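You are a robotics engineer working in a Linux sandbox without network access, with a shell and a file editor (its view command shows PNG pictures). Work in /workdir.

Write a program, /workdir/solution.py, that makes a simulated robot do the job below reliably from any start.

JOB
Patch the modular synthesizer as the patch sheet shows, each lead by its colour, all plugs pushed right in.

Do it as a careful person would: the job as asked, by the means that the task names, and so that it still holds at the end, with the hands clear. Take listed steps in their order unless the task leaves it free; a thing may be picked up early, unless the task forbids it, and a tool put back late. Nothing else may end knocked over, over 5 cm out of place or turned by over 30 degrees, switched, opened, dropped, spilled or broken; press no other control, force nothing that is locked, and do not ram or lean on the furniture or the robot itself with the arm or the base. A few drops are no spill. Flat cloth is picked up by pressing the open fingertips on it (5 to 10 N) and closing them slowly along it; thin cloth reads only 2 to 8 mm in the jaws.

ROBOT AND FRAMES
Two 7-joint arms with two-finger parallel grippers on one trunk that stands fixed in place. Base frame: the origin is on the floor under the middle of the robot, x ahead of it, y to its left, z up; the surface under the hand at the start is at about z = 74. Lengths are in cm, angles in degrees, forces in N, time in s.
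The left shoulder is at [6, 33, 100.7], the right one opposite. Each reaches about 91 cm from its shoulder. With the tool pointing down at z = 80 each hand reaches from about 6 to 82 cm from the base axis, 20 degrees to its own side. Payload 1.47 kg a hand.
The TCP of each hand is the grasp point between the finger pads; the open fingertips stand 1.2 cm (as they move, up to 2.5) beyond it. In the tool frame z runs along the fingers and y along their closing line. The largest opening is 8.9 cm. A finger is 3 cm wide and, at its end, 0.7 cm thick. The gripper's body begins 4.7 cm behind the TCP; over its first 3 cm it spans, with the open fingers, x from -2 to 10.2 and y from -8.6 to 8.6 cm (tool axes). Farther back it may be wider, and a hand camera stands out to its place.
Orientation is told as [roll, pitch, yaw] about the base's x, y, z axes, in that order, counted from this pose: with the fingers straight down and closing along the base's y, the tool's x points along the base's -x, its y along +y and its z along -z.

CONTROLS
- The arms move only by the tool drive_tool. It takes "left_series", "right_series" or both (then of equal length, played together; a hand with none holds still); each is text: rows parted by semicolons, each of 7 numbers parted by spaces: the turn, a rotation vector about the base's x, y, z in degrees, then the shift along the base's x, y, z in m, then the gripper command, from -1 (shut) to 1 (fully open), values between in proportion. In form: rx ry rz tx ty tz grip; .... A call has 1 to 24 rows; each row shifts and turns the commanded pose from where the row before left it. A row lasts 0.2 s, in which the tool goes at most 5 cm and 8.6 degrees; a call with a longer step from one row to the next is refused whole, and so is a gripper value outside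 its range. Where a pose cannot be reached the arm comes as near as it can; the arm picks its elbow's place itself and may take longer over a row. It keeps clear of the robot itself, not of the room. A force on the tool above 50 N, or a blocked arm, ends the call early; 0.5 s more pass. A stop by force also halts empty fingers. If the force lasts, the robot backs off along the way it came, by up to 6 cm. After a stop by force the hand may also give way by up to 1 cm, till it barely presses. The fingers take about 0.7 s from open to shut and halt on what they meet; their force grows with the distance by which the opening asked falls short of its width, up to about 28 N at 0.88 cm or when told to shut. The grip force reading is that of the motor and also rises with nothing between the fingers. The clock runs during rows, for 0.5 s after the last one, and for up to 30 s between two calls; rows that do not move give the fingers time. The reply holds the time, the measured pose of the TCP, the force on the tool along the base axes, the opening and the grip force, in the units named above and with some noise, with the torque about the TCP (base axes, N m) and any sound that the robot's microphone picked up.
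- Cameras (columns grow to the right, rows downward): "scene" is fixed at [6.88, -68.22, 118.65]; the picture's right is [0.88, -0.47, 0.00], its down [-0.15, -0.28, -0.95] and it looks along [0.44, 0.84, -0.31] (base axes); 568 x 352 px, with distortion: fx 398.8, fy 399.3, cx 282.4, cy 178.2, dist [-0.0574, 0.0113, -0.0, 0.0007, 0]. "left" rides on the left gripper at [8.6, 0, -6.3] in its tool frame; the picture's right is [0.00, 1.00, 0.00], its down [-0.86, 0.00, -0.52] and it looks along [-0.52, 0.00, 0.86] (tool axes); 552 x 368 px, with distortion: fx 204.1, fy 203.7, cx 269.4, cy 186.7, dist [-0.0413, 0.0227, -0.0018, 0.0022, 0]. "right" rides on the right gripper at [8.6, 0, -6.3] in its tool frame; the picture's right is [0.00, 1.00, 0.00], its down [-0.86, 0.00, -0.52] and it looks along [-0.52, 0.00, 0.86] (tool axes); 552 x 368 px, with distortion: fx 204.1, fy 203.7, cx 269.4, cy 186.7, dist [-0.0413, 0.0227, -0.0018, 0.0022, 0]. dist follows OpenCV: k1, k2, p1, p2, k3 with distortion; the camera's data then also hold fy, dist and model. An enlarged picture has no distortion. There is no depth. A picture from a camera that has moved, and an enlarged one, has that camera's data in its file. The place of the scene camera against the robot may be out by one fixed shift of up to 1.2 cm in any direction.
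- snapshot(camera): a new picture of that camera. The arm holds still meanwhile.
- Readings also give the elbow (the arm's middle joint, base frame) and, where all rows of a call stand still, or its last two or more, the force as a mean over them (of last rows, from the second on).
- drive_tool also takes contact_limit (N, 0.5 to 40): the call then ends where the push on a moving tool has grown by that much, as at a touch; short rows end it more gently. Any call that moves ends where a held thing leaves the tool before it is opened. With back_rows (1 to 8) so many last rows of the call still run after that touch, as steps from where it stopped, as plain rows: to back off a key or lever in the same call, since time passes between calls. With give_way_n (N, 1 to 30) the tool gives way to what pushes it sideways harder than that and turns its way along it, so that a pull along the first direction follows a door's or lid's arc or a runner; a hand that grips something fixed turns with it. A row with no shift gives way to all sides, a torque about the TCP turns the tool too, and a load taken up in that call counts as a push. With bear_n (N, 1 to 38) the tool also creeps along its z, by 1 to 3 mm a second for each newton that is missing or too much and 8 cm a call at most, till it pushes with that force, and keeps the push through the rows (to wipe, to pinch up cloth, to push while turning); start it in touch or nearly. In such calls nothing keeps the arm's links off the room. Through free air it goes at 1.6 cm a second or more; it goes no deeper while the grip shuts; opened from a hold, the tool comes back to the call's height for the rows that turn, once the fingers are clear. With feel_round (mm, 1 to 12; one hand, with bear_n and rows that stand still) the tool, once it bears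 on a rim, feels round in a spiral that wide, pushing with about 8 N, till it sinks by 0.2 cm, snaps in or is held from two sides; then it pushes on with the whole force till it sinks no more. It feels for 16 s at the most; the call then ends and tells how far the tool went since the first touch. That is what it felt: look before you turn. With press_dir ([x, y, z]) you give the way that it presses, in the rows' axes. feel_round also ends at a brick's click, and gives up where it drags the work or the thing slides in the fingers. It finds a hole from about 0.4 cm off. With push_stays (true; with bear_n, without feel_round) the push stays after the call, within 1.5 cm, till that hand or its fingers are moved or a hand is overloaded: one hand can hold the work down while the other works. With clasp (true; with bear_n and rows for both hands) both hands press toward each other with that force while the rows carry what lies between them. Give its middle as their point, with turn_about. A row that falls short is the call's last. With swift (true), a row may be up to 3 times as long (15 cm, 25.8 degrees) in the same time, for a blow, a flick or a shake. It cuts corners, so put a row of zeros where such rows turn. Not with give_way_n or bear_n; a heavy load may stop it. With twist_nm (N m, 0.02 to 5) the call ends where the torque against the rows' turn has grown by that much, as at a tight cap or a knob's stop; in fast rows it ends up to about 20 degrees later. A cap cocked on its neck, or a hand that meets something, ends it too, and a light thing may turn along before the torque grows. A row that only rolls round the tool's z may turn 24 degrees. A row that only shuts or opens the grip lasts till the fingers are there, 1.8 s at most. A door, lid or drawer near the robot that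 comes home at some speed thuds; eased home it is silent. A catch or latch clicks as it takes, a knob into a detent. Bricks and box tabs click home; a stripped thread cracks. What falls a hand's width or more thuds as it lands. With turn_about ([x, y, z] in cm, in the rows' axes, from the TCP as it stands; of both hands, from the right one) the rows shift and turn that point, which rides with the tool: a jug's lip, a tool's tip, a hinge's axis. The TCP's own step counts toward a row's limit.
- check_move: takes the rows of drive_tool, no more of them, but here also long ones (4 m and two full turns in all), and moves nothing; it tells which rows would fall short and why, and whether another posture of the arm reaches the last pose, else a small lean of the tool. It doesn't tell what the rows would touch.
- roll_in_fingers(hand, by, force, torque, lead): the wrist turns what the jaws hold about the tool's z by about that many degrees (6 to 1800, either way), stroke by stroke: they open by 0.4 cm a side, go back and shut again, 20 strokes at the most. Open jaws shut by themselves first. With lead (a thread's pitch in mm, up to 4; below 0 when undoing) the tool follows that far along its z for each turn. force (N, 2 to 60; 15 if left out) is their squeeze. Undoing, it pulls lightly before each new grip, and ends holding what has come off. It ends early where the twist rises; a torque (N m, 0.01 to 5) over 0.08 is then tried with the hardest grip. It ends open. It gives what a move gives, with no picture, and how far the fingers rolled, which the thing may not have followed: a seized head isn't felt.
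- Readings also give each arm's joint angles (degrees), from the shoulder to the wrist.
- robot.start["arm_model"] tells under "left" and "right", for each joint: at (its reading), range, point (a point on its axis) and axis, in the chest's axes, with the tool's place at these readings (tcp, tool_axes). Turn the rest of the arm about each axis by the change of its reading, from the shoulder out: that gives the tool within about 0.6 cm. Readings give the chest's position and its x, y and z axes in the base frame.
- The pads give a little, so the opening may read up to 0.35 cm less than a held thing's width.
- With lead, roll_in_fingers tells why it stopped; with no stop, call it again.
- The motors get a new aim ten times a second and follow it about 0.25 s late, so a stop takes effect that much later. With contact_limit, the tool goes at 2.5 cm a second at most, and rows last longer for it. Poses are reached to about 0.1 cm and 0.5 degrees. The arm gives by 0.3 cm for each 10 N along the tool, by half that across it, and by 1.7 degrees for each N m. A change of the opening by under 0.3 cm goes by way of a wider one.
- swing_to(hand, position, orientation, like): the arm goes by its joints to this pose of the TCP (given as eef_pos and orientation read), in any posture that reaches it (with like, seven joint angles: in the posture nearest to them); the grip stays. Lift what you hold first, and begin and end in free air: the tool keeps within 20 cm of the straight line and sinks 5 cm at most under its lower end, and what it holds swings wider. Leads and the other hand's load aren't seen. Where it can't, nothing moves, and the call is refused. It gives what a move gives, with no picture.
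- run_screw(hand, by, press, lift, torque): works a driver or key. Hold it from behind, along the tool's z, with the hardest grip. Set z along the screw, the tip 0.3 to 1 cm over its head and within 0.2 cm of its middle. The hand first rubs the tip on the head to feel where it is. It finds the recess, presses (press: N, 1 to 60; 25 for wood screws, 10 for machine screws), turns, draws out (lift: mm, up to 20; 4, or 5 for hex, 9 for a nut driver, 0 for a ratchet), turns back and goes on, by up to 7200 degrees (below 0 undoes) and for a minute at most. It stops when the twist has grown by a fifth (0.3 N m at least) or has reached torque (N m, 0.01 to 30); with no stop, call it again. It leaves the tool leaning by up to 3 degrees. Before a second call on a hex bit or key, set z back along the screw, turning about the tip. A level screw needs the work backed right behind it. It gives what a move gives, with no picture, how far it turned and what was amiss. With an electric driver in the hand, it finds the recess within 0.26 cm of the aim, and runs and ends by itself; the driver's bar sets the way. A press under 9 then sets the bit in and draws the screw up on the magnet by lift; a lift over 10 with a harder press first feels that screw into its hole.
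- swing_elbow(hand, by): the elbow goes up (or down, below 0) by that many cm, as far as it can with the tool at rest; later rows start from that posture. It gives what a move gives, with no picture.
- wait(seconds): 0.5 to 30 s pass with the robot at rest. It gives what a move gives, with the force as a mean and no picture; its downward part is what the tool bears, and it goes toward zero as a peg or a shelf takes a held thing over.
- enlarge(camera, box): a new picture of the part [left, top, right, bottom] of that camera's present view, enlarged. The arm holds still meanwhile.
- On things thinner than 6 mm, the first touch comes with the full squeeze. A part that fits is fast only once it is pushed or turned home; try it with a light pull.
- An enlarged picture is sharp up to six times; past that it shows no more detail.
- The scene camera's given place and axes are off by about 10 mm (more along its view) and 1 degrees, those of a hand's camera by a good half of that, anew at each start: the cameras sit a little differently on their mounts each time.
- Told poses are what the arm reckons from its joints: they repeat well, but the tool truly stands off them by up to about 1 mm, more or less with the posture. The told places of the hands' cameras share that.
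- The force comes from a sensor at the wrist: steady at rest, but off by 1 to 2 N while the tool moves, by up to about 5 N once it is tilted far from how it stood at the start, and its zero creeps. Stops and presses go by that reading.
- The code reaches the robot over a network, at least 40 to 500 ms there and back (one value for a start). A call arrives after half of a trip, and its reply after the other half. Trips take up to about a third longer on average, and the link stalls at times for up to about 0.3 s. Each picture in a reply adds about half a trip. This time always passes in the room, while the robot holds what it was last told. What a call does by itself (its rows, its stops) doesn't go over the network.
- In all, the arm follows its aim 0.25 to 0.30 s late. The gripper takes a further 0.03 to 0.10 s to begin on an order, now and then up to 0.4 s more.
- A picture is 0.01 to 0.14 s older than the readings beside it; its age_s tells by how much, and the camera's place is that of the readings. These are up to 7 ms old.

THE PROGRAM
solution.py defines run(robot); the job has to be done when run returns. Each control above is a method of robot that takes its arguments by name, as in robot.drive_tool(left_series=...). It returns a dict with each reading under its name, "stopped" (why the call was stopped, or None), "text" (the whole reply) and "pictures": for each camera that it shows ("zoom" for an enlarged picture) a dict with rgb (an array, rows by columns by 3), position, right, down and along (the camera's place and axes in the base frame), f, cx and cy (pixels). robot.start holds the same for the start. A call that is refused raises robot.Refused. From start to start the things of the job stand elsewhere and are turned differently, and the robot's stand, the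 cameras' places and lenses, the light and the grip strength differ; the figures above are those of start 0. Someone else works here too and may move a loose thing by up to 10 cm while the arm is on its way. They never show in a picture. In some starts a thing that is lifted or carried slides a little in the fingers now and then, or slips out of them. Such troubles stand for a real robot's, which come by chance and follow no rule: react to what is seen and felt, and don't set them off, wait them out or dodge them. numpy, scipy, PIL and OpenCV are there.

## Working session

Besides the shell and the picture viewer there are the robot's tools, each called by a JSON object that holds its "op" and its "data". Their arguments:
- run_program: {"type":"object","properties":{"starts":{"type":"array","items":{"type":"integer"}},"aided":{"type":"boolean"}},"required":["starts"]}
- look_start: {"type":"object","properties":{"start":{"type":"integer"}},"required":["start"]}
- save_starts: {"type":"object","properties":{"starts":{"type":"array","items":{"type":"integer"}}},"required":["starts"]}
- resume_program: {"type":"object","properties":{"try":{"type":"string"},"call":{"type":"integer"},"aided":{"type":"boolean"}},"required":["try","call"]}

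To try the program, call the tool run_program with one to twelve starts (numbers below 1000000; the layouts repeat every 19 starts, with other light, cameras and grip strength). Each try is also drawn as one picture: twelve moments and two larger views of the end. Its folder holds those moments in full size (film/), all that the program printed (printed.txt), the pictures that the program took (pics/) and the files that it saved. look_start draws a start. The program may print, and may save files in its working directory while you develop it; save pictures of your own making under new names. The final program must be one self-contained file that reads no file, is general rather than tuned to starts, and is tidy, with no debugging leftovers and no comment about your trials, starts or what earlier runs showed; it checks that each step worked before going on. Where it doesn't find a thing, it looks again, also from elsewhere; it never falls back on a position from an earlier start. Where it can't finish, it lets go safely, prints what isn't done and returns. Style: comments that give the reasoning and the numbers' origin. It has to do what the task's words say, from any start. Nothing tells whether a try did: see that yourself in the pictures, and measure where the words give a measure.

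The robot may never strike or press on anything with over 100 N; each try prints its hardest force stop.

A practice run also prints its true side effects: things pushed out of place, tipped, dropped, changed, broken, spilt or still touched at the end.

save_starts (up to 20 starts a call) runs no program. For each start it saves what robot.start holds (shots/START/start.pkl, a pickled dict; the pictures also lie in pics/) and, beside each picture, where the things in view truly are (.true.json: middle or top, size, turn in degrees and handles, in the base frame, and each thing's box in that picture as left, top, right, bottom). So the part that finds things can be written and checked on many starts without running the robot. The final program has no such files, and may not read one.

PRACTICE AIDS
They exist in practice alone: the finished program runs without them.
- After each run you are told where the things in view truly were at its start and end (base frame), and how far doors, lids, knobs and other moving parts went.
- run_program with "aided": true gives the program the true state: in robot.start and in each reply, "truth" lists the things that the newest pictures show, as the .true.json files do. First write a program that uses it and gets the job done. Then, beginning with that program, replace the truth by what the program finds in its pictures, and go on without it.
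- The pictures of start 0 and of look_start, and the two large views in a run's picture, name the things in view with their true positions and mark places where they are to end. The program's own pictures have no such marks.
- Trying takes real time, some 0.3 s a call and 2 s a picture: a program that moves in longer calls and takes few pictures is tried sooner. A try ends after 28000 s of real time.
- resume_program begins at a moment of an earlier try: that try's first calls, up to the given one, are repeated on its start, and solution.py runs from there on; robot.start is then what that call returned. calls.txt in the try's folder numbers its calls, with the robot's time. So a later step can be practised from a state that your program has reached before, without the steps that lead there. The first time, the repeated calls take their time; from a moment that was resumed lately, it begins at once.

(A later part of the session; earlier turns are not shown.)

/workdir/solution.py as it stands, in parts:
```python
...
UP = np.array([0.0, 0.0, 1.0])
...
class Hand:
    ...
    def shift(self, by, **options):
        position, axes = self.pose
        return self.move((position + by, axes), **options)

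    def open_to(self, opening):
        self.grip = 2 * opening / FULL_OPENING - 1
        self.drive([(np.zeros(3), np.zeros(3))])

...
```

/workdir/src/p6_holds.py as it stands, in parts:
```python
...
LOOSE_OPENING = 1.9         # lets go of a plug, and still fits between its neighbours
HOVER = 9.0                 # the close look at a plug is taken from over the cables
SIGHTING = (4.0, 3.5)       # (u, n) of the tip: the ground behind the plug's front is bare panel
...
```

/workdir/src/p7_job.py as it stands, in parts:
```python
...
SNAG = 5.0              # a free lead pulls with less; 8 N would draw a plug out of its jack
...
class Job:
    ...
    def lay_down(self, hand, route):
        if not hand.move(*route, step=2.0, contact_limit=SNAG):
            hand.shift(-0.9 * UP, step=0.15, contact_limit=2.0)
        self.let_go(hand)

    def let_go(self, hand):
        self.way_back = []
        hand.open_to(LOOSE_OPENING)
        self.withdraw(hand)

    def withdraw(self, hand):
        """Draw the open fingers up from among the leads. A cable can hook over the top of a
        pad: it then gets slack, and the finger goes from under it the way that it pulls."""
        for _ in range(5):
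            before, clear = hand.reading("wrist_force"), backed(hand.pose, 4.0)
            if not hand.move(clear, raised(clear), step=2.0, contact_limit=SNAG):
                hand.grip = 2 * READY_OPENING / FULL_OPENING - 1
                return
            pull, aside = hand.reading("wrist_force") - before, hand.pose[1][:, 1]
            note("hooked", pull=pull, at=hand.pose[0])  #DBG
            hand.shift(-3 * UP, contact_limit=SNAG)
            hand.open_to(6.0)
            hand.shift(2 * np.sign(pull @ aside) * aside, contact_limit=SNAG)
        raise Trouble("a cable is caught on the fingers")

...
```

```bash
cd /workdir; cat src/p4_plugs.py; cat src/p1_geometry.py
```

```text
# ---------------------------------------------------------------------------- plugs

MIDDLE = (PIN + SHOULDER) / 2


class Plug:
    """A plug by the middle of its body and the way its pin points."""

    def __init__(self, middle, yaw, dip, score=1.0):
        self.middle, self.yaw, self.dip, self.score = np.array(middle, float), wrapped(yaw), dip, score
        self.axis = direction(yaw, dip)
        self.tip = self.middle + MIDDLE * self.axis


def resting_height(dip):
    """How high the middle is when the plug lies on the table, on its body or its pin."""
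    sine, cosine = np.sin(np.radians(dip)), np.cos(np.radians(dip))
    return TABLE + np.maximum(BODY_R * cosine + (MIDDLE - PIN) * np.abs(sine), 0.175 + MIDDLE * sine)


def plug_outline():
    """Points of a plug's silhouette, as rows of: distance behind the tip, offset to the side,
    offset along the rim that bulges forward, and the outward normal (side, forward)."""
    rows = []
    for sign in (-1, 1):
        rows += [(d, sign * BODY_R, 0, sign, 0) for d in np.linspace(PIN + 0.2, SHOULDER - 0.2, 7)]
        rows += [(d, sign * np.interp(d, [SHOULDER, TAIL], [NECK_R, TAIL_R]), 0, sign, 0)
                 for d in np.linspace(SHOULDER + 0.35, TAIL - 0.1, 4)]
        rows += [(TAIL + d, sign * CABLE_R, 0, sign, 0) for d in (0.3, 0.6)]
        for angle in np.radians([8, 24, 40]):
            s, c = np.sin(angle), np.cos(angle)
            rows.append((PIN, sign * 0.5 * s, 0.5 * c, sign * 0.4 * s, c))
        rows.append((SHOULDER - 0.05, sign * 0.47, -0.25, sign * 0.6, -0.8))
    return np.array(rows, float)


OUTLINE = plug_outline()


def outline_scores(view, image, middles, axes, margin):
    """For each pose, how much more `image` holds just inside the silhouette than just outside."""
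    sight = unit(middles - view.eye)
    side = unit(np.cross(axes, sight))
    forward, rim = np.cross(sight, side), np.cross(side, axes)
    rim *= np.sign((rim * forward).sum(1))[:, None]
    behind, aside, bulge, normal_side, normal_forward = (c[:, None] for c in OUTLINE.T)
    on_axis = middles[:, None] + (MIDDLE - behind) * axes[:, None]
    points = on_axis + aside * side[:, None] + bulge * rim[:, None]
    normal = normal_side * side[:, None] + normal_forward * forward[:, None]
    depth = np.minimum(margin, np.where(bulge == 0, np.abs(aside), margin))
    return (view.resample(image, points - depth * normal)
            - view.resample(image, points + margin * normal)).mean(1)


def climb(score, x, spread, rounds=12):
    """Cross-entropy search for the peak of score(rows) near x: (place, height)."""
    random, covariance = np.random.default_rng(0), np.diag(np.square(spread, dtype=float))
    for _ in range(rounds):
        rows = random.multivariate_normal(x, covariance, 300, check_valid="ignore")
        best = rows[np.argsort(score(rows))[-30:]]
        covariance = 0.3 * covariance + (best - x).T @ (best - x) / len(best) * 0.7
        x = best.mean(0)
    return x, score(x[None])[0]


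def plug_scores(views, images, rows, margin):
    """How well plugs, as rows of (middle, yaw, dip), fit several views. None lies in the
    table; where the views leave it open, one lies flat on it."""
    over = rows[:, 2] - resting_height(rows[:, 4])
    seen = [outline_scores(view, image, rows[:, :3], direction(rows[:, 3], rows[:, 4]), margin)
            for view, image in zip(views, images)]
    return np.mean(seen, 0) - 0.5 * np.maximum(-over - 0.15, 0) - 0.01 * over - 0.0005 * np.abs(rows[:, 4])


def plugs_at(peaks, strengths, showing, dips):
    """Try a plug at the strongest of the points where a lead looks thick; showing(point)
    gives the views of it and their tints. Returns those that fit, the best first."""
    found, strengths = [], strengths.copy()
    while len(found) < 8 and strengths.any():
        peak = peaks[strengths.argmax()]
        strengths[np.linalg.norm((peaks - peak) * [1, 1, 0.6], axis=1) < 1.3] = 0
        score = partial(plug_scores, *showing(peak), margin=0.25)
        tries = np.array([[*(peak + d * direction(yaw, dip)), yaw, dip] for dip in dips
                          for yaw in range(0, 360, 12) for d in np.arange(-1.2, 1.3, 0.4)])
        tries[:, 2] = np.maximum(tries[:, 2], resting_height(tries[:, 4]))
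        row, height = climb(score, tries[score(tries).argmax()], [0.3, 0.3, 0.4, 6, np.ptp(dips) / 10], 8)
        found.append(Plug(row[:3], row[3], row[4], height))
    kept = []
    for plug in sorted(found, key=lambda p: -p.score):
        # The same plug is found again reversed or shifted along its axis.
        if plug.score > 0.45 and all(np.linalg.norm(np.cross(plug.middle - p.middle, p.axis)) > 0.95
                                     or np.linalg.norm(plug.middle - p.middle) > 3.2 for p in kept):
            kept.append(plug)
    return kept


def glimpse_plugs(view, colour, room):
    """The loose plugs of a colour in one view, roughly: as if they lay on the table."""
    image, panel = tint(view.rgb, colour), room.panel
    for jack in room.seated:        # plugs in their jacks would pass for plugs farther off
        ends = view.project(panel.at(JACKS[jack], 0, np.array([0, TAIL - PIN])))
        width = 1.5 * view.f / np.linalg.norm(panel.at(JACKS[jack]) - view.eye)
        cv2.line(image, *map(tuple, np.clip(ends, -999, 9999).astype(int).tolist()), 0, int(width) + 1)
    x, y = np.meshgrid(np.arange(12, panel.origin[0] + 14, 0.2), np.arange(-55, 66, 0.2))
    grid = np.stack([x, y, np.full(x.shape, TABLE + BODY_R)], -1)
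    thick = cv2.GaussianBlur(view.resample(image, grid), (0, 0), 1.8)     # fades a bare cable
    likely = (thick > 0.35) & (cv2.GaussianBlur(thick, (0, 0), 7) < 0.5)  # and drops what is too wide
    likely &= room.faces(grid).max(-1) > 0
    return plugs_at(grid[likely], thick[likely], lambda point: ([view], [image]), [0])


def fit_plug(views, colour, plug):
    """A plug's full pose from close views."""
    images = [cv2.GaussianBlur(tint(view.rgb, colour), (0, 0), 1.5) for view in views]
    row = np.r_[plug.middle, plug.yaw, plug.dip]
    row, _ = climb(partial(plug_scores, views, images, margin=0.3), row, [0.5, 0.5, 0.5, 7, 10])
    row, height = climb(partial(plug_scores, views, images, margin=0.08), row, [0.15, 0.15, 0.1, 2, 4])
    return Plug(row[:3], row[3], row[4], height)


class Leads:
    """The leads round a point, in space: the cells of a grid that have a lead's colour in
    every view that shows them, and in two at least."""

    def __init__(self, views, centre, room):
        heights = TABLE + np.arange(0.2, 11, 0.3)
        grid = np.meshgrid(centre[0] + np.arange(-17, 13, 0.3), centre[1] + np.arange(-25, 25, 0.3), heights)
        self.views, self.room, self.grid = views, room, np.stack(grid, -1).reshape(-1, len(heights), 3)
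        self.sight = unit(centre - np.mean([view.eye for view in views], 0))
        self.shown = np.array([room.shows(view, self.grid) for view in views])
        agreed = self.agreed([np.dstack([tint(view.rgb, c) for c in COLOURS]) for view in views], 0.7)
        self.cells = {colour: self.grid[agreed[..., k] > 0.3] for k, colour in enumerate(COLOURS)}

    def agreed(self, images, blur):
        values = [np.where(shown[..., None], np.atleast_3d(view.resample(cv2.GaussianBlur(image, (0, 0), blur), self.grid)), 1)
                  for view, image, shown in zip(self.views, images, self.shown)]
        return np.min(values, 0) * (self.shown.sum(0) >= 2)[..., None]

    def loose_plugs(self, colour):
        images = [tint(view.rgb, colour) for view in self.views]
        thick = self.agreed(images, 2.4)[..., 0]        # a cable is 2.4 pixels wide, and fades
        s, u, n = np.moveaxis(self.room.panel.local(self.grid), -1, 0)
        likely = (thick > 0.4) & ((np.abs(s) > CASE_HALF) | (n > 7) | (u < -2.5))     # not at the jacks

        def showing(point):
            return zip(*[pair for pair in zip(self.views, images) if self.room.shows(pair[0], point)])

        return plugs_at(self.grid[likely], thick[likely], showing, [-20, 0, 20, 45, 70])

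    def trace(self, colour, plug):
        """Points of a lead, one a cm from the tip of this plug on, as far as 14 cm."""
        line, way = [plug.tip - d * plug.axis for d in range(6)], -plug.axis
        while len(line) < 15:
            offsets = self.cells[colour] - line[-1]
            distances = np.linalg.norm(offsets, axis=1)
            ahead = (distances > 0.9) & (distances < 2.2) & (offsets @ way > 0.75 * distances)
            if ahead.sum() < 3:
                break
            way = unit(offsets[ahead].mean(0))
            line.append(line[-1] + way)
        return np.array(line)

    def besides(self, colour):
        return np.concatenate([self.cells[c] for c in COLOURS if c != colour])

    def others(self, colour, line):
        """The cells of all leads but for the traced piece. Cells are smeared along the sight."""
        offsets = self.cells[colour][:, None] - np.r_[line, (line[1:] + line[:-1]) / 2]
        offsets -= 0.6 * (offsets @ self.sight)[..., None] * self.sight
        rest = self.cells[colour][np.linalg.norm(offsets, axis=-1).min(1) > 1.05]
        return np.r_[rest, self.besides(colour)]


def crowding(cells, grasp):
    """How many cells lie in the way of the open fingers as they come down to a grasp."""
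    x, y, z = ((cells - grasp[0]) @ grasp[1]).T
    return np.count_nonzero((np.abs(x) < 1.9) & (np.abs(y) < 1.6) & (z < HEEL[2]))


def stick_out(view, colour, panel, jack):
    """How far a plug stands out from its home in a jack, or None if it is not in it."""
    rows = np.array([(n, s) for n in np.arange(-0.3, PIN, 0.04) for s in np.linspace(-0.1, 0.1, 5)])
    scores = outline_scores(view, cv2.GaussianBlur(tint(view.rgb, colour), (0, 0), 1.0),
                            panel.at(JACKS[jack] + rows[:, 1], 0, MIDDLE - PIN + rows[:, 0]),
                            np.tile(-panel.normal, (len(rows), 1)), 0.12)
    return rows[scores.argmax(), 0] if scores.max() > 0.35 else None


def plug_frame(yaw, dip):
    """Axes of a plug as columns: forward, to its left, up."""
    return np.stack([direction(yaw, dip), direction(yaw + 90), direction(yaw, dip - 90)], -1)


def arcs(*rows):
    """Mirrored points on rings round a plug: (distance behind the tip, radius, angle from its top)."""
    return np.array([(d, r, sign * a) for d, r, angles in rows for a in angles for sign in (-1, 1)], float)


# What the hand's camera sees of a held plug's silhouette, from behind and between the pads.
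REAR_ARCS = arcs((TAIL, TAIL_R, (95, 110, 125, 135)), (4.9, 0.32, (100,)), (4.6, 0.38, (120,)),
                 (SHOULDER, BODY_R, (110, 120, 130)))
FRONT_ARC = arcs((PIN, 0.5, (5, 15, 25, 35, 45)))


def fit_held(view, colour, plug, along=0.3):
    """A plug between the pads, where it was expected as `plug`, give or take `along` lengthwise.
    Its rear shows its colour; its front lies in the hand's shadow and needs a light ground."""
    rgb = cv2.GaussianBlur(view.rgb.astype(np.float32), (0, 0), 1.2)
    rear, front = tint(rgb, colour) * np.sqrt(rgb.max(2)), -np.log(rgb.min(2) + 10)
    rear /= np.percentile(rear, 99.5) + 1e-6
    spread = np.array([along, 0.15, 0.3, 1.0, 6.0])       # forward, left, up, yaw, dip

    def placed(rows):
        return (plug.middle + rows[:, :3] @ plug_frame(plug.yaw, plug.dip).T,
                plug.yaw + rows[:, 3], plug.dip + rows[:, 4])

    def contrast(image, points, rows, margin):
        middles, yaw, dip = placed(rows)
        behind, radius, angle = points[:, 0], points[:, 1], np.radians(points[:, 2])
        inner, outer = (view.resample(image, middles[:, None] + np.c_[
            MIDDLE - behind, r * np.sin(angle), r * np.cos(angle)] @ plug_frame(yaw, dip).transpose(0, 2, 1))
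            for r in (radius - margin, radius + margin))
        return np.minimum(inner - outer, 0.8).mean(1)

    def score(rows, margin):
        return (contrast(rear, REAR_ARCS, rows, margin) + contrast(front, FRONT_ARC, rows, margin)
                - 0.02 * ((rows / spread) ** 2).sum(1))

    row, _ = climb(lambda rows: score(rows, 0.14), np.zeros(5), spread)
    row, _ = climb(lambda rows: score(rows, 0.05), row, spread / 3)
    seen = min(contrast(image, points, row[None], 0.08)[0] for image, points in ((rear, REAR_ARCS), (front, FRONT_ARC)))
    return Plug(*(value[0] for value in placed(row[None])), seen)
"""Patch the modular synthesizer as its patch sheet shows.

Lengths are in cm, angles in degrees, forces in N; positions are in the base frame.
"""
from collections import Counter
from functools import partial
from itertools import islice

import cv2
import numpy as np
from scipy.ndimage import gaussian_filter1d, map_coordinates
from scipy.optimize import least_squares
from scipy.spatial import ConvexHull
from scipy.spatial.distance import cdist
from scipy.spatial.transform import Rotation

TABLE = 74.0            # from the job's description; every grasp also feels for it
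UP = np.array([0.0, 0.0, 1.0])

# The synthesizer, as measured in calibrated pictures. Panel coordinates are
# (s, u, n): to the viewer's right, up the slope, out of the panel; their origin
# is the middle of the row of jacks.
TILT = 24.0             # the panel leans back by this, so the jacks point this far down
JACK_Z = TABLE + 6.11
JACKS = (np.arange(12) - 5.5) * 3.0
PANEL_BOTTOM, PANEL_TOP = -3.03, 9.82
LABEL_HALF, LABEL_BOTTOM, LABEL_TOP = 1.3, -1.15, 2.45     # the patch round each OUT jack
MODULES = ((-18, -12, (200, 200, 200)), (-12, -6, (35, 35, 40)), (-6, 3, (215, 205, 160)),
           (3, 9, (40, 85, 110)), (9, 18, (205, 205, 205)))  # from, to, colour
CASE_HALF, CASE_FRONT, CASE_BACK, CASE_TOP = 19.8, 2.3, 14.5, TABLE + 16.2
KNOB_U, KNOB_RADIUS, KNOB_HEIGHT = 6.0, 1.0, 1.6

# A plug, as distances behind the tip of its pin, and its radii.
PIN, SHOULDER, TAIL = 1.4, 4.2, 5.25
BODY_R, NECK_R, TAIL_R, CABLE_R = 0.535, 0.39, 0.29, 0.18

# The hand, in its tool frame.
CAMERA = np.array([8.6, 0.0, -6.3])
HEEL = np.array([1.5, 0.0, 2.49])     # the nearly shut fingertips' corner on the camera's side
FULL_OPENING = 8.89

COLOURS = ("yellow", "red", "blue", "green")


def unit(v):
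    return v / np.linalg.norm(v, axis=-1, keepdims=True)


def turn(vector):
    """Rotation matrix of a rotation vector in degrees."""
    return cv2.Rodrigues(np.radians(np.asarray(vector, float)))[0]


def turn_between(a, b):
    """Rotation vector in degrees that takes the orientation a to b."""
    return Rotation.from_matrix(b @ a.T).as_rotvec(degrees=True)


def direction(yaw, dip=0.0):
    """Unit vector with that heading, pointing `dip` below the horizontal."""
    yaw, dip = np.broadcast_arrays(np.radians(yaw), np.radians(dip))
    return np.stack([np.cos(yaw) * np.cos(dip), np.sin(yaw) * np.cos(dip), -np.sin(dip)], -1)


def heading(v):
    return np.degrees(np.arctan2(v[1], v[0]))


def wrapped(angle):
    return (angle + 180) % 360 - 180


FINGERS_DOWN = np.diag([-1.0, 1.0, -1.0])


def attitude(yaw, lean):
    """Tool axes with the fingertips swung forward by `lean`, the camera behind them."""
    return turn([0, 0, yaw]) @ turn([0, -lean, 0]) @ FINGERS_DOWN


class Board:
    """An upright plane that leans back: the panel or the sheet."""

    def __init__(self, origin, yaw, tilt, roll=0.0):
        self.origin, self.yaw, self.tilt = np.array(origin, float), yaw, tilt
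        self.ahead = direction(yaw)
        normal, right = -direction(yaw, tilt), direction(yaw - 90)
        self.axes = np.array([right, np.cross(normal, right), normal]) @ turn(normal * roll).T
        self.right, self.normal = self.axes[0], self.axes[2]

    def at(self, s, u=0.0, n=0.0):
        return self.origin + np.stack(np.broadcast_arrays(s, u, n), -1) @ self.axes

    def local(self, points):
        return (points - self.origin) @ self.axes.T

    def over_table(self, s, out, height=0.0):
        """The point `out` in front of the origin and `height` over the table."""
        return np.r_[(self.origin + s * self.right - out * self.ahead)[:2], TABLE + height]

    def out(self, points):
        return (self.origin - points) @ self.ahead


class View:
    """A picture and its camera's pose. `mount` corrects the told pose: a shift and a
    rotation vector, both in the camera's own axes."""

    def __init__(self, picture, mount=np.zeros(6)):
        self.picture, self.rgb, self.f = picture, picture["rgb"], picture["f"]
        told = np.array([picture["right"], picture["down"], picture["along"]], float)
        self.eye = np.asarray(picture["position"], float) + mount[:3] @ told
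        self.axes = turn(mount[3:]) @ told

    def project(self, points):
        p, q = self.picture, (points - self.eye) @ self.axes.T
        depth = np.maximum(q[..., 2], 1e-3)
        x, y = q[..., 0] / depth, q[..., 1] / depth
        if "dist" in p:
            k1, k2, p1, p2, k3 = p["dist"]
            r2 = np.minimum(x * x + y * y, 4.0)     # the model only holds inside the picture
            radial = 1 + r2 * (k1 + r2 * (k2 + r2 * k3))
            x, y = (x * radial + 2 * p1 * x * y + p2 * (r2 + 2 * x * x),
                    y * radial + p1 * (r2 + 2 * y * y) + 2 * p2 * x * y)
        return np.stack([p["f"] * x + p["cx"], p.get("fy", p["f"]) * y + p["cy"]], -1)

    def inside(self, pixels):
        rows, columns = self.rgb.shape[:2]
        return ((pixels >= 0) & (pixels <= [columns - 1, rows - 1])).all(-1)

    def resample(self, image, grid):
        """The image as it falls on a 2-D grid of points; zero outside the picture."""
        pixels = np.clip(self.project(grid), -9, 9999).astype(np.float32)
        return cv2.remap(image, pixels[..., 0], pixels[..., 1], cv2.INTER_LINEAR)
```

```bash
cd /workdir; python3 - <<'E'
import re
p='src/p7_job.py'; t=open(p).read()
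t=t.replace('''            hand.shift(-0.9 * UP, step=0.15, contact_limit=2.0)
        self.let_go(hand)
''','''            hand.shift(-0.9 * UP, step=0.15, contact_limit=2.0)
        hand.open_to(LOOSE_OPENING)
        hand.shift(1.2 * UP, contact_limit=SNAG)
        self.let_go(hand, WIDE_OPENING)
''')
t=t.replace('''    def let_go(self, hand):
        self.way_back = []
        hand.open_to(LOOSE_OPENING)
''','''    def let_go(self, hand, opening=LOOSE_OPENING):
        self.way_back = []
        hand.open_to(opening)
''')
t=t.replace("hand.open_to(6.0)","hand.open_to(WIDE_OPENING)")
open(p,'w').write(t)
p='src/p6_holds.py'; t=open(p).read()
t=t.replace('''HOVER = 9.0 ''','''WIDE_OPENING = 6.0          # a plug that its cable turns across the jaws still falls out
HOVER = 9.0 ''')
open(p,'w').write(t)
E
python3 build.py dev; python3 -c "import ast;ast.parse(open('solution.py').read())"; cat tmp/lg.sh; ls runs | tail -30
```

```text
#!/bin/bash
# lg.sh run_start from to
awk -v a=${2:-0} -v b=${3:-99999} '$1+0>=a && $1+0<=b' /workdir/runs/$1/log.txt | grep -v -E "${4:- travel | swung |stand-off|heard: snap}" | sed -E 's/ (views?|colour|seated|q|rough|expected)=(\[[^]]*\]|\{[^}]*\}|\([^)]*\)|[a-z0-9_]*)//g; s/ +/ /g; s/trace=([^ ]+ )*(([^ ]+ ){5})snapped/trace=..\2snapped/' | cut -c1-${W:-230}
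002_start0
003_start0
004_start0
005_start0
006_start0
007_start0
008_start6
009_start0
010_start0
010_start2
010_start6
011_start2
012_start2
013_start0
014_start1
014_start11
014_start2
014_start6
015_start11
016_start1
017_start6
018_start11
019_start1
020_start1
021_start11
022_start11
023_start11
024_start1
025_start1
```

{"op": "run_program", "data": {"starts": [1,3,4,5,7,8,12,14], "aided": true}}

```text
start 1: the program ran to its end; ended at 821 s after 478 calls; force stops 0; side effects: none; picture: runs/026_start1/film.png
truly, at the start (base frame, cm): yellow synth lead middle [40.0, 33.5, 74.4]; yellow mini plug middle [46.2, 39.5, 74.5], turned -62.0 degrees; yellow mini plug middle [49.4, 36.2, 74.5], turned -61.0 degrees; red synth lead middle [37.9, 30.6, 74.3]; red mini plug middle [46.5, 26.0, 74.6], turned -128.0 degrees; red mini plug middle [43.5, 24.1, 74.5], turned -126.0 degrees; blue synth lead middle [33.2, -9.3, 74.3]; blue mini plug middle [41.8, -8.1, 74.5], turned -97.0 degrees; blue mini plug middle [42.4, -12.6, 74.5], turned -97.0 degrees; green synth lead middle [27.1, -17.4, 74.3]; green mini plug middle [36.9, -16.9, 74.5], turned -100.0 degrees; green mini plug middle [35.0, -21.1, 74.5], turned -100.0 degrees; amplifier gain knob middle [53.4, -10.7, 85.9], turned to -40.0 degrees (shut -140.0, open 140.0); amplifier offset knob middle [53.8, -14.9, 85.9], turned to 25.0 degrees (shut -140.0, open 140.0); envelope decay knob middle [53.0, -5.4, 85.9], turned to 70.0 degrees (shut -140.0, open 140.0); filter resonance knob middle [52.6, 0.0, 85.9], turned to 25.0 degrees (shut -140.0, open 140.0)
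truly, at the end (base frame, cm): yellow synth lead middle [42.3, 5.9, 80.5]; yellow mini plug middle [49.5, 1.9, 80.6], turned -81.0 degrees; yellow mini plug middle [48.6, 13.8, 80.6], turned -86.0 degrees; red synth lead middle [43.5, 6.0, 83.2]; red mini plug middle [49.3, 4.9, 80.6], turned 93.0 degrees; red mini plug middle [49.1, 7.9, 80.6], turned -111.0 degrees; blue synth lead middle [41.8, -5.4, 81.0]; blue mini plug middle [49.8, -1.1, 80.6], turned -88.0 degrees; blue mini plug middle [50.5, -10.1, 80.6], turned -108.0 degrees; green synth lead middle [41.9, -10.6, 81.4]; green mini plug middle [50.2, -7.1, 80.6], turned -85.0 degrees; green mini plug middle [50.7, -13.1, 80.6], turned -100.0 degrees; lfo rate knob middle [51.4, 15.6, 85.9], turned to -40.0 degrees (shut -140.0, open 140.0); amplifier offset knob middle [53.8, -14.9, 85.9], turned to 25.0 degrees (shut -140.0, open 140.0); oscillator tune knob middle [51.8, 9.6, 85.9], turned to 25.0 degrees (shut -140.0, open 140.0); microphone clip middle [41.5, -38.0, 76.6], turned -90.0 degrees
truly, parts that move: amplifier gain knob turns from -140 (shut) to 140 (open) degrees: -40 at the start, -40 to -40 on the way, -40 at the end; amplifier offset knob turns from -140 (shut) to 140 (open) degrees: 25 at the start, 25 to 25 on the way, 25 at the end; envelope decay knob turns from -140 (shut) to 140 (open) degrees: 70 at the start, 70 to 70 on the way, 70 at the end; filter resonance knob turns from -140 (shut) to 140 (open) degrees: 25 at the start, 25 to 25 on the way, 25 at the end; lfo rate knob turns from -140 (shut) to 140 (open) degrees: -40 at the start, -40 to -40 on the way, -40 at the end; oscillator tune knob turns from -140 (shut) to 140 (open) degrees: 25 at the start, 25 to 25 on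 the way, 25 at the end; filter frequency knob turns from -140 (shut) to 140 (open) degrees: -40 at the start, -40 to -40 on the way, -40 at the end
123 Setback: the fingers came down on something.
137 Setback: the fingers came down on something.
151 Setback: the fingers came down on something.
478 in: 8 worst 0.14
478 All plugs are right in.

start 3: the program ran to its end; ended at 1956 s after 963 calls; force stops 0; side effects: none; picture: runs/026_start3/film.png
truly, at the start (base frame, cm): yellow synth lead middle [36.0, 19.2, 74.3]; yellow mini plug middle [44.3, 21.8, 74.5], turned -89.0 degrees; yellow mini plug middle [45.6, 17.4, 74.5], turned -89.0 degrees; red synth lead middle [31.3, 5.5, 74.3]; red mini plug middle [39.1, 11.5, 74.5], turned -65.0 degrees; red mini plug middle [39.8, 7.0, 74.5], turned -65.0 degrees; blue synth lead middle [34.0, -23.1, 74.3]; blue mini plug middle [42.0, -19.8, 74.5], turned -83.0 degrees; blue mini plug middle [43.7, -24.1, 74.5], turned -83.0 degrees; green synth lead middle [39.3, -31.2, 74.3]; green mini plug middle [48.8, -29.0, 74.5], turned -89.0 degrees; green mini plug middle [47.7, -33.4, 74.5], turned -89.0 degrees; amplifier offset knob middle [57.1, -19.7, 85.9], turned to 25.0 degrees (shut -140.0, open 140.0); amplifier gain knob middle [56.7, -15.5, 85.9], turned to -40.0 degrees (shut -140.0, open 140.0); envelope decay knob middle [56.2, -10.1, 85.9], turned to 70.0 degrees (shut -140.0, open 140.0); filter resonance knob middle [55.7, -4.8, 85.9], turned to 25.0 degrees (shut -140.0, open 140.0)
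truly, at the end (base frame, cm): yellow synth lead middle [46.2, 1.5, 79.4]; yellow mini plug middle [52.6, -3.0, 80.6], turned -65.0 degrees; yellow mini plug middle [51.4, 9.0, 80.6], turned -83.0 degrees; red synth lead middle [44.5, -0.3, 80.3]; red mini plug middle [52.3, 0.0, 80.6], turned -68.0 degrees; red mini plug middle [52.0, 3.0, 80.6], turned -84.0 degrees; blue synth lead middle [34.0, -23.1, 74.3]; blue mini plug middle [42.0, -19.8, 74.5], turned -83.0 degrees; blue mini plug middle [43.7, -24.1, 74.5], turned -83.0 degrees; green synth lead middle [45.3, -15.6, 81.0]; green mini plug middle [53.5, -11.9, 80.6], turned -85.0 degrees; green mini plug middle [54.1, -17.9, 80.6], turned -101.0 degrees; amplifier offset knob middle [57.1, -19.7, 85.9], turned to 25.0 degrees (shut -140.0, open 140.0); amplifier gain knob middle [56.7, -15.5, 85.9], turned to -40.0 degrees (shut -140.0, open 140.0); lfo rate knob middle [54.2, 10.8, 85.9], turned to -40.0 degrees (shut -140.0, open 140.0); envelope decay knob middle [56.2, -10.1, 85.9], turned to 70.0 degrees (shut -140.0, open 140.0)
truly, parts that move: amplifier offset knob turns from -140 (shut) to 140 (open) degrees: 25 at the start, 25 to 25 on the way, 25 at the end; amplifier gain knob turns from -140 (shut) to 140 (open) degrees: -40 at the start, -40 to -40 on the way, -40 at the end; envelope decay knob turns from -140 (shut) to 140 (open) degrees: 70 at the start, 70 to 70 on the way, 70 at the end; filter resonance knob turns from -140 (shut) to 140 (open) degrees: 25 at the start, 25 to 25 on the way, 25 at the end; lfo rate knob turns from -140 (shut) to 140 (open) degrees: -40 at the start, -40 to -40 on the way, -40 at the end; oscillator tune knob turns from -140 (shut) to 140 (open) degrees: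 25 at the start, 25 to 25 on the way, 25 at the end; filter frequency knob turns from -140 (shut) to 140 (open) degrees: -40 at the start, -40 to -40 on the way, -40 at the end
243 Setback: the arm fell short.
266 Setback: the blue plug does not lie as it seemed.
288 Setback: the arm fell short.
311 Setback: the blue plug does not lie as it seemed.
332 Setback: the blue plug does not lie as it seemed.
355 Setback: the blue plug does not lie as it seemed.
378 Setback: the blue plug does not lie as it seemed.
401 Setback: the blue plug does not lie as it seemed.
424 Setback: the blue plug does not lie as it seemed.
558 Setback: the blue plug does not lie as it seemed.
581 Setback: the blue plug does not lie as it seemed.
604 Setback: the blue plug does not lie as it seemed.
625 Setback: the blue plug does not lie as it seemed.
648 Setback: the blue plug does not lie as it seemed.
671 Setback: the blue plug does not lie as it seemed.
694 Setback: the blue plug does not lie as it seemed.
715 Setback: the blue plug does not lie as it seemed.
738 Setback: the blue plug does not lie as it seemed.
769 Setback: the blue plug does not lie as it seemed.
790 Setback: the blue plug does not lie as it seemed.
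812 Setback: the arm fell short.
835 Setback: the blue plug does not lie as it seemed.
858 Setback: the blue plug does not lie as it seemed.
881 Setback: the blue plug does not lie as it seemed.
904 Setback: the blue plug does not lie as it seemed.
927 Setback: the blue plug does not lie as it seemed.
948 Setback: the blue plug does not lie as it seemed.
963 in: 6 worst 0.14
963 Not done: blue plug in jack 7, blue plug in jack 10.

start 4: the program ran to its end; ended at 671 s after 425 calls; force stops 0; side effects: none; picture: runs/026_start4/film.png
truly, at the start (base frame, cm): yellow synth lead middle [47.9, 24.2, 74.3]; yellow mini plug middle [55.6, 28.2, 74.5], turned -78.0 degrees; yellow mini plug middle [57.7, 24.1, 74.5], turned -78.0 degrees; red synth lead middle [44.9, 6.8, 74.3]; red mini plug middle [52.2, 13.4, 74.5], turned -61.0 degrees; red mini plug middle [53.4, 8.9, 74.5], turned -61.0 degrees; blue synth lead middle [45.0, -5.5, 74.3]; blue mini plug middle [53.6, -6.4, 74.5], turned -111.0 degrees; blue mini plug middle [53.2, -10.9, 74.5], turned -111.0 degrees; green synth lead middle [38.6, -18.2, 74.2]; green mini plug middle [48.0, -20.7, 74.5], turned -117.0 degrees; green mini plug middle [44.9, -24.0, 74.5], turned -117.0 degrees; envelope decay knob middle [64.5, -10.2, 85.9], turned to 70.0 degrees (shut -140.0, open 140.0); amplifier gain knob middle [64.4, -15.6, 85.9], turned to -40.0 degrees (shut -140.0, open 140.0); amplifier offset knob middle [64.4, -19.8, 85.9], turned to 25.0 degrees (shut -140.0, open 140.0); filter resonance knob middle [64.5, -4.8, 85.9], turned to 25.0 degrees (shut -140.0, open 140.0)
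truly, at the end (base frame, cm): yellow synth lead middle [56.5, 2.3, 78.7]; yellow mini plug middle [61.7, -2.6, 80.6], turned -70.0 degrees; yellow mini plug middle [61.8, 9.4, 80.6], turned -90.0 degrees; red synth lead middle [53.8, 1.2, 80.2]; red mini plug middle [61.7, 0.4, 80.6], turned -75.0 degrees; red mini plug middle [61.7, 3.4, 80.6], turned -90.0 degrees; blue synth lead middle [53.2, -10.2, 81.1]; blue mini plug middle [61.6, -5.6, 80.6], turned -73.0 degrees; blue mini plug middle [61.5, -14.6, 80.6], turned -94.0 degrees; green synth lead middle [53.0, -14.3, 81.4]; green mini plug middle [61.6, -11.6, 80.6], turned -90.0 degrees; green mini plug middle [61.5, -17.6, 80.6], turned -107.0 degrees
truly, parts that move: envelope decay knob turns from -140 (shut) to 140 (open) degrees: 70 at the start, 70 to 70 on the way, 70 at the end; amplifier gain knob turns from -140 (shut) to 140 (open) degrees: -40 at the start, -40 to -40 on the way, -40 at the end; amplifier offset knob turns from -140 (shut) to 140 (open) degrees: 25 at the start, 25 to 25 on the way, 25 at the end; filter resonance knob turns from -140 (shut) to 140 (open) degrees: 25 at the start, 25 to 25 on the way, 25 at the end; filter frequency knob turns from -140 (shut) to 140 (open) degrees: -40 at the start, -40 to -40 on the way, -40 at the end; oscillator tune knob turns from -140 (shut) to 140 (open) degrees: 25 at the start, 25 to 25 on the way, 25 at the end; lfo rate knob turns from -140 (shut) to 140 (open) degrees: -40 at the start, -40 to -40 on the way, -40 at the end
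82 Setback: the arm fell short.
83 Setback: the arm fell short.
425 in: 8 worst 0.18
425 All plugs are right in.

start 5: the program ran to its end; ended at 1130 s after 612 calls; force stops 0; side effects: none; picture: runs/026_start5/film.png
truly, at the start (base frame, cm): yellow synth lead middle [42.5, 28.6, 74.3]; yellow mini plug middle [51.1, 27.2, 74.5], turned -115.0 degrees; yellow mini plug middle [50.3, 22.7, 74.5], turned -115.0 degrees; red synth lead middle [39.1, 1.2, 74.3]; red mini plug middle [47.9, 5.6, 74.5], turned -76.0 degrees; red mini plug middle [47.8, 1.0, 74.5], turned -76.0 degrees; blue synth lead middle [36.4, -6.8, 74.3]; blue mini plug middle [45.0, -6.3, 74.5], turned -102.0 degrees; blue mini plug middle [45.3, -10.9, 74.5], turned -102.0 degrees; green synth lead middle [42.1, -32.8, 74.3]; green mini plug middle [51.9, -32.9, 74.5], turned -103.0 degrees; green mini plug middle [49.7, -36.9, 74.5], turned -103.0 degrees; amplifier offset knob middle [57.9, -18.5, 85.9], turned to 25.0 degrees (shut -140.0, open 140.0); amplifier gain knob middle [58.0, -14.3, 85.9], turned to -40.0 degrees (shut -140.0, open 140.0); lfo rate knob middle [58.6, 12.1, 85.9], turned to -40.0 degrees (shut -140.0, open 140.0); oscillator tune knob middle [58.5, 6.1, 85.9], turned to 25.0 degrees (shut -140.0, open 140.0)
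truly, at the end (base frame, cm): yellow synth lead middle [49.7, 3.8, 79.2]; yellow mini plug middle [55.4, -1.4, 80.6], turned -73.0 degrees; yellow mini plug middle [55.7, 10.6, 80.6], turned -91.0 degrees; red synth lead middle [50.0, 2.9, 82.6]; red mini plug middle [55.6, 4.6, 80.6], turned -107.0 degrees; red mini plug middle [55.5, 1.6, 80.6], turned -118.0 degrees; blue synth lead middle [47.0, -7.8, 80.7]; blue mini plug middle [55.3, -4.4, 80.6], turned -91.0 degrees; blue mini plug middle [55.1, -13.4, 80.6], turned -108.0 degrees; green synth lead middle [47.7, -11.6, 81.0]; green mini plug middle [55.1, -16.4, 80.6], turned -92.0 degrees; green mini plug middle [55.2, -10.4, 80.6], turned -113.0 degrees; amplifier offset knob middle [57.9, -18.5, 85.9], turned to 25.0 degrees (shut -140.0, open 140.0); amplifier gain knob middle [58.0, -14.3, 85.9], turned to -40.0 degrees (shut -140.0, open 140.0); lfo rate knob middle [58.6, 12.1, 85.9], turned to -40.0 degrees (shut -140.0, open 140.0)
truly, parts that move: amplifier offset knob turns from -140 (shut) to 140 (open) degrees: 25 at the start, 25 to 25 on the way, 25 at the end; amplifier gain knob turns from -140 (shut) to 140 (open) degrees: -40 at the start, -40 to -40 on the way, -40 at the end; lfo rate knob turns from -140 (shut) to 140 (open) degrees: -40 at the start, -40 to -40 on the way, -40 at the end; oscillator tune knob turns from -140 (shut) to 140 (open) degrees: 25 at the start, 25 to 25 on the way, 25 at the end; envelope decay knob turns from -140 (shut) to 140 (open) degrees: 70 at the start, 70 to 70 on the way, 70 at the end; filter resonance knob turns from -140 (shut) to 140 (open) degrees: 25 at the start, 25 to 25 on the way, 25 at the end; filter frequency knob turns from -140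 (shut) to 140 (open) degrees: -40 at the start, -40 to -40 on the way, -40 at the end
221 Setback: the lead is caught on something.
612 in: 8 worst 0.10
612 All plugs are right in.

start 7: the program ran to its end; ended at 637 s after 416 calls; force stops 0; side effects: none; picture: runs/026_start7/film.png
truly, at the start (base frame, cm): yellow synth lead middle [34.6, 43.9, 74.3]; yellow mini plug middle [43.3, 43.7, 74.5], turned -107.0 degrees; yellow mini plug middle [43.2, 39.2, 74.5], turned -107.0 degrees; red synth lead middle [37.6, 33.0, 74.3]; red mini plug middle [47.2, 30.6, 74.5], turned -116.0 degrees; red mini plug middle [44.2, 27.2, 74.5], turned -116.0 degrees; blue synth lead middle [30.6, 8.8, 74.3]; blue mini plug middle [39.2, 8.3, 74.5], turned -109.0 degrees; blue mini plug middle [38.9, 3.8, 74.5], turned -108.0 degrees; green synth lead middle [46.7, -21.6, 74.3]; green mini plug middle [55.4, -17.2, 74.5], turned -76.0 degrees; green mini plug middle [55.3, -21.8, 74.5], turned -76.0 degrees; lfo rate knob middle [58.3, 23.9, 85.9], turned to -40.0 degrees (shut -140.0, open 140.0); oscillator tune knob middle [57.8, 18.0, 85.9], turned to 25.0 degrees (shut -140.0, open 140.0); amplifier offset knob middle [56.1, -6.6, 85.9], turned to 25.0 degrees (shut -140.0, open 140.0); amplifier gain knob middle [56.4, -2.4, 85.9], turned to -40.0 degrees (shut -140.0, open 140.0)
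truly, at the end (base frame, cm): yellow synth lead middle [49.9, 16.0, 78.7]; yellow mini plug middle [54.4, 10.7, 80.6], turned -79.0 degrees; yellow mini plug middle [55.3, 22.6, 80.6], turned -93.0 degrees; red synth lead middle [48.9, 12.3, 79.6]; red mini plug middle [54.8, 16.7, 80.6], turned -101.0 degrees; red mini plug middle [54.6, 13.7, 80.6], turned -149.0 degrees; blue synth lead middle [45.6, 3.6, 80.4]; blue mini plug middle [54.2, 7.7, 80.6], turned -70.0 degrees; blue mini plug middle [53.6, -1.3, 80.6], turned -93.0 degrees; green synth lead middle [45.9, 0.4, 81.4]; green mini plug middle [53.3, -4.3, 80.6], turned -95.0 degrees; green mini plug middle [53.8, 1.7, 80.6], turned -111.0 degrees; lfo rate knob middle [58.3, 23.9, 85.9], turned to -40.0 degrees (shut -140.0, open 140.0); oscillator tune knob middle [57.8, 18.0, 85.9], turned to 25.0 degrees (shut -140.0, open 140.0); microphone clip middle [46.5, -33.0, 76.6], turned -90.0 degrees; lock knob middle [36.5, -40.5, 74.9], turned 90.0 degrees
truly, parts that move: lfo rate knob turns from -140 (shut) to 140 (open) degrees: -40 at the start, -40 to -40 on the way, -40 at the end; oscillator tune knob turns from -140 (shut) to 140 (open) degrees: 25 at the start, 25 to 25 on the way, 25 at the end; amplifier offset knob turns from -140 (shut) to 140 (open) degrees: 25 at the start, 25 to 25 on the way, 25 at the end; amplifier gain knob turns from -140 (shut) to 140 (open) degrees: -40 at the start, -40 to -40 on the way, -40 at the end; envelope decay knob turns from -140 (shut) to 140 (open) degrees: 70 at the start, 70 to 70 on the way, 70 at the end; filter resonance knob turns from -140 (shut) to 140 (open) degrees: 25 at the start, 25 to 25 on the way, 25 at the end; filter frequency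 knob turns from -140 (shut) to 140 (open) degrees: -40 at the start, -40 to -40 on the way, -40 at the end
353 Setback: the arm fell short.
354 Setback: the arm fell short.
355 Setback: the arm fell short.
356 Setback: the arm fell short.
416 in: 8 worst 0.14
416 All plugs are right in.

start 8: the program ran to its end; ended at 762 s after 450 calls; force stops 0; side effects: none; picture: runs/026_start8/film.png
truly, at the start (base frame, cm): yellow synth lead middle [52.4, 34.3, 74.3]; yellow mini plug middle [60.5, 37.7, 74.5], turned -83.0 degrees; yellow mini plug middle [62.2, 33.4, 74.5], turned -83.0 degrees; red synth lead middle [38.2, 23.6, 74.3]; red mini plug middle [47.3, 19.9, 74.5], turned -124.0 degrees; red mini plug middle [43.8, 16.9, 74.5], turned -124.0 degrees; blue synth lead middle [39.9, -0.6, 74.3]; blue mini plug middle [47.8, 2.9, 74.5], turned -82.0 degrees; blue mini plug middle [49.7, -1.3, 74.5], turned -82.0 degrees; green synth lead middle [45.8, -23.4, 74.3]; green mini plug middle [55.5, -24.8, 74.5], turned -111.0 degrees; green mini plug middle [52.8, -28.5, 74.5], turned -111.0 degrees; amplifier offset knob middle [61.6, -11.3, 85.9], turned to 25.0 degrees (shut -140.0, open 140.0); amplifier gain knob middle [61.4, -7.1, 85.9], turned to -40.0 degrees (shut -140.0, open 140.0); envelope decay knob middle [61.1, -1.7, 85.9], turned to 70.0 degrees (shut -140.0, open 140.0); filter resonance knob middle [60.9, 3.7, 85.9], turned to 25.0 degrees (shut -140.0, open 140.0)
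truly, at the end (base frame, cm): yellow synth lead middle [52.1, 10.4, 79.2]; yellow mini plug middle [57.9, 5.7, 80.6], turned -67.0 degrees; yellow mini plug middle [57.4, 17.6, 80.6], turned -83.0 degrees; red synth lead middle [49.6, 9.3, 80.0]; red mini plug middle [57.7, 11.7, 80.6], turned -87.0 degrees; red mini plug middle [57.8, 8.7, 80.6], turned -59.0 degrees; blue synth lead middle [50.0, -2.3, 80.4]; blue mini plug middle [58.1, 2.7, 80.6], turned -63.0 degrees; blue mini plug middle [58.4, -6.3, 80.6], turned -87.0 degrees; green synth lead middle [51.0, -4.7, 81.2]; green mini plug middle [58.6, -9.3, 80.6], turned -93.0 degrees; green mini plug middle [58.3, -3.3, 80.6], turned -111.0 degrees; lfo rate knob middle [60.2, 19.3, 85.9], turned to -40.0 degrees (shut -140.0, open 140.0)
truly, parts that move: amplifier offset knob turns from -140 (shut) to 140 (open) degrees: 25 at the start, 25 to 25 on the way, 25 at the end; amplifier gain knob turns from -140 (shut) to 140 (open) degrees: -40 at the start, -40 to -40 on the way, -40 at the end; envelope decay knob turns from -140 (shut) to 140 (open) degrees: 70 at the start, 70 to 70 on the way, 70 at the end; filter resonance knob turns from -140 (shut) to 140 (open) degrees: 25 at the start, 25 to 25 on the way, 25 at the end; lfo rate knob turns from -140 (shut) to 140 (open) degrees: -40 at the start, -40 to -40 on the way, -40 at the end; filter frequency knob turns from -140 (shut) to 140 (open) degrees: -40 at the start, -40 to -40 on the way, -40 at the end; oscillator tune knob turns from -140 (shut) to 140 (open) degrees: 25 at the start, 25 to 25 on the way, 25 at the end
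450 in: 8 worst 0.10
450 All plugs are right in.

start 12: the program ran to its end; ended at 743 s after 512 calls; force stops 0; side effects: none; picture: runs/026_start12/film.png
truly, at the start (base frame, cm): yellow synth lead middle [37.4, 33.4, 74.3]; yellow mini plug middle [45.9, 31.7, 74.5], turned -117.0 degrees; yellow mini plug middle [45.0, 27.3, 74.5], turned -117.0 degrees; red synth lead middle [41.1, 13.1, 74.3]; red mini plug middle [48.0, 20.1, 74.5], turned -57.0 degrees; red mini plug middle [49.4, 15.7, 74.5], turned -57.0 degrees; blue synth lead middle [37.6, -1.7, 74.3]; blue mini plug middle [44.9, 3.0, 74.5], turned -73.0 degrees; blue mini plug middle [47.3, -0.9, 74.5], turned -73.0 degrees; green synth lead middle [48.8, -24.2, 74.3]; green mini plug middle [57.7, -20.1, 74.5], turned -77.0 degrees; green mini plug middle [57.4, -24.6, 74.5], turned -77.0 degrees; lfo rate knob middle [63.8, 23.1, 85.9], turned to -40.0 degrees (shut -140.0, open 140.0); oscillator tune knob middle [63.0, 17.2, 85.9], turned to 25.0 degrees (shut -140.0, open 140.0); filter frequency knob middle [62.4, 11.8, 85.9], turned to -40.0 degrees (shut -140.0, open 140.0); filter resonance knob middle [61.9, 7.7, 85.9], turned to 25.0 degrees (shut -140.0, open 140.0)
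truly, at the end (base frame, cm): yellow synth lead middle [57.7, 15.1, 84.0]; yellow mini plug middle [60.7, 22.0, 80.6], turned -78.0 degrees; yellow mini plug middle [59.2, 10.1, 80.6], turned -96.0 degrees; red synth lead middle [51.5, 14.7, 80.5]; red mini plug middle [60.0, 16.1, 80.6], turned -81.0 degrees; red mini plug middle [59.6, 13.1, 80.6], turned -97.0 degrees; blue synth lead middle [50.4, 4.7, 80.7]; blue mini plug middle [58.9, 7.1, 80.6], turned -97.0 degrees; blue mini plug middle [57.8, -1.8, 80.6], turned -123.0 degrees; green synth lead middle [50.5, 0.6, 80.9]; green mini plug middle [57.4, -4.8, 80.6], turned -98.0 degrees; green mini plug middle [58.2, 1.2, 80.6], turned -120.0 degrees
truly, parts that move: lfo rate knob turns from -140 (shut) to 140 (open) degrees: -40 at the start, -40 to -40 on the way, -40 at the end; oscillator tune knob turns from -140 (shut) to 140 (open) degrees: 25 at the start, 25 to 25 on the way, 25 at the end; filter frequency knob turns from -140 (shut) to 140 (open) degrees: -40 at the start, -40 to -40 on the way, -40 at the end; filter resonance knob turns from -140 (shut) to 140 (open) degrees: 25 at the start, 25 to 25 on the way, 25 at the end; amplifier offset knob turns from -140 (shut) to 140 (open) degrees: 25 at the start, 25 to 25 on the way, 25 at the end; amplifier gain knob turns from -140 (shut) to 140 (open) degrees: -40 at the start, -40 to -40 on the way, -40 at the end; envelope decay knob turns from -140 (shut) to 140 (open) degrees: 70 at the start, 70 to 70 on the way, 70 at the end
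192 Setback: the red plug does not find its jack.
258 Setback: the arm fell short.
259 Setback in getting clear: the arm fell short.
260 Setback in getting clear: the arm fell short.
261 Setback: the arm fell short.
262 Setback in getting clear: the arm fell short.
263 Setback: the arm fell short.
264 Setback: the arm fell short.
265 Setback: the arm fell short.
266 Setback: the arm fell short.
267 Setback: the arm fell short.
512 in: 8 worst 0.14
512 All plugs are right in.

start 14: the program ran to its end; ended at 756 s after 460 calls; force stops 0; side effects: none; picture: runs/026_start14/film.png
truly, at the start (base frame, cm): yellow synth lead middle [35.5, 13.4, 74.3]; yellow mini plug middle [40.9, 20.2, 74.5], turned -54.0 degrees; yellow mini plug middle [44.5, 17.4, 74.5], turned -54.0 degrees; red synth lead middle [31.5, 0.8, 74.3]; red mini plug middle [41.3, 1.4, 74.5], turned -99.0 degrees; red mini plug middle [39.4, -2.8, 74.5], turned -99.0 degrees; blue synth lead middle [35.8, -19.8, 74.3]; blue mini plug middle [42.5, -14.4, 74.5], turned -66.0 degrees; blue mini plug middle [45.4, -18.0, 74.5], turned -66.0 degrees; green synth lead middle [31.4, -22.9, 74.4]; green mini plug middle [40.7, -24.0, 74.6], turned -109.0 degrees; green mini plug middle [39.2, -27.0, 74.5], turned -106.0 degrees; oscillator tune knob middle [58.0, 7.3, 85.9], turned to 25.0 degrees (shut -140.0, open 140.0); lfo rate knob middle [58.8, 13.3, 85.9], turned to -40.0 degrees (shut -140.0, open 140.0); filter frequency knob middle [57.3, 2.0, 85.9], turned to -40.0 degrees (shut -140.0, open 140.0); filter resonance knob middle [56.8, -2.2, 85.9], turned to 25.0 degrees (shut -140.0, open 140.0)
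truly, at the end (base frame, cm): yellow synth lead middle [46.8, 7.0, 80.7]; yellow mini plug middle [55.7, 12.1, 80.6], turned -73.0 degrees; yellow mini plug middle [54.1, 0.2, 80.6], turned -98.0 degrees; red synth lead middle [46.2, 6.2, 81.7]; red mini plug middle [54.9, 6.2, 80.6], turned -99.0 degrees; red mini plug middle [54.5, 3.2, 80.6], turned -123.0 degrees; blue synth lead middle [48.1, -4.8, 81.7]; blue mini plug middle [53.8, -2.7, 80.6], turned -100.0 degrees; blue mini plug middle [52.6, -11.7, 80.6], turned -98.0 degrees; green synth lead middle [45.1, -9.5, 81.9]; green mini plug middle [52.2, -14.6, 80.6], turned -103.0 degrees; green mini plug middle [53.0, -8.7, 80.6], turned -122.0 degrees; amplifier offset knob middle [54.8, -17.1, 85.9], turned to 25.0 degrees (shut -140.0, open 140.0); amplifier gain knob middle [55.4, -12.9, 85.9], turned to -40.0 degrees (shut -140.0, open 140.0); lfo rate knob middle [58.8, 13.3, 85.9], turned to -40.0 degrees (shut -140.0, open 140.0); envelope decay knob middle [56.1, -7.6, 85.9], turned to 70.0 degrees (shut -140.0, open 140.0)
truly, parts that move: oscillator tune knob turns from -140 (shut) to 140 (open) degrees: 25 at the start, 25 to 25 on the way, 25 at the end; lfo rate knob turns from -140 (shut) to 140 (open) degrees: -40 at the start, -40 to -40 on the way, -40 at the end; filter frequency knob turns from -140 (shut) to 140 (open) degrees: -40 at the start, -40 to -40 on the way, -40 at the end; filter resonance knob turns from -140 (shut) to 140 (open) degrees: 25 at the start, 25 to 25 on the way, 25 at the end; amplifier offset knob turns from -140 (shut) to 140 (open) degrees: 25 at the start, 25 to 25 on the way, 25 at the end; amplifier gain knob turns from -140 (shut) to 140 (open) degrees: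 -40 at the start, -40 to -40 on the way, -40 at the end; envelope decay knob turns from -140 (shut) to 140 (open) degrees: 70 at the start, 70 to 70 on the way, 70 at the end
214 Setback: the arm fell short.
215 Setback in getting clear: the arm fell short.
216 Setback in getting clear: the arm fell short.
217 Setback: the arm fell short.
218 Setback: the arm fell short.
219 Setback: the arm fell short.
220 Setback: the arm fell short.
221 Setback: the arm fell short.
460 in: 8 worst 0.14
460 All plugs are right in.
```

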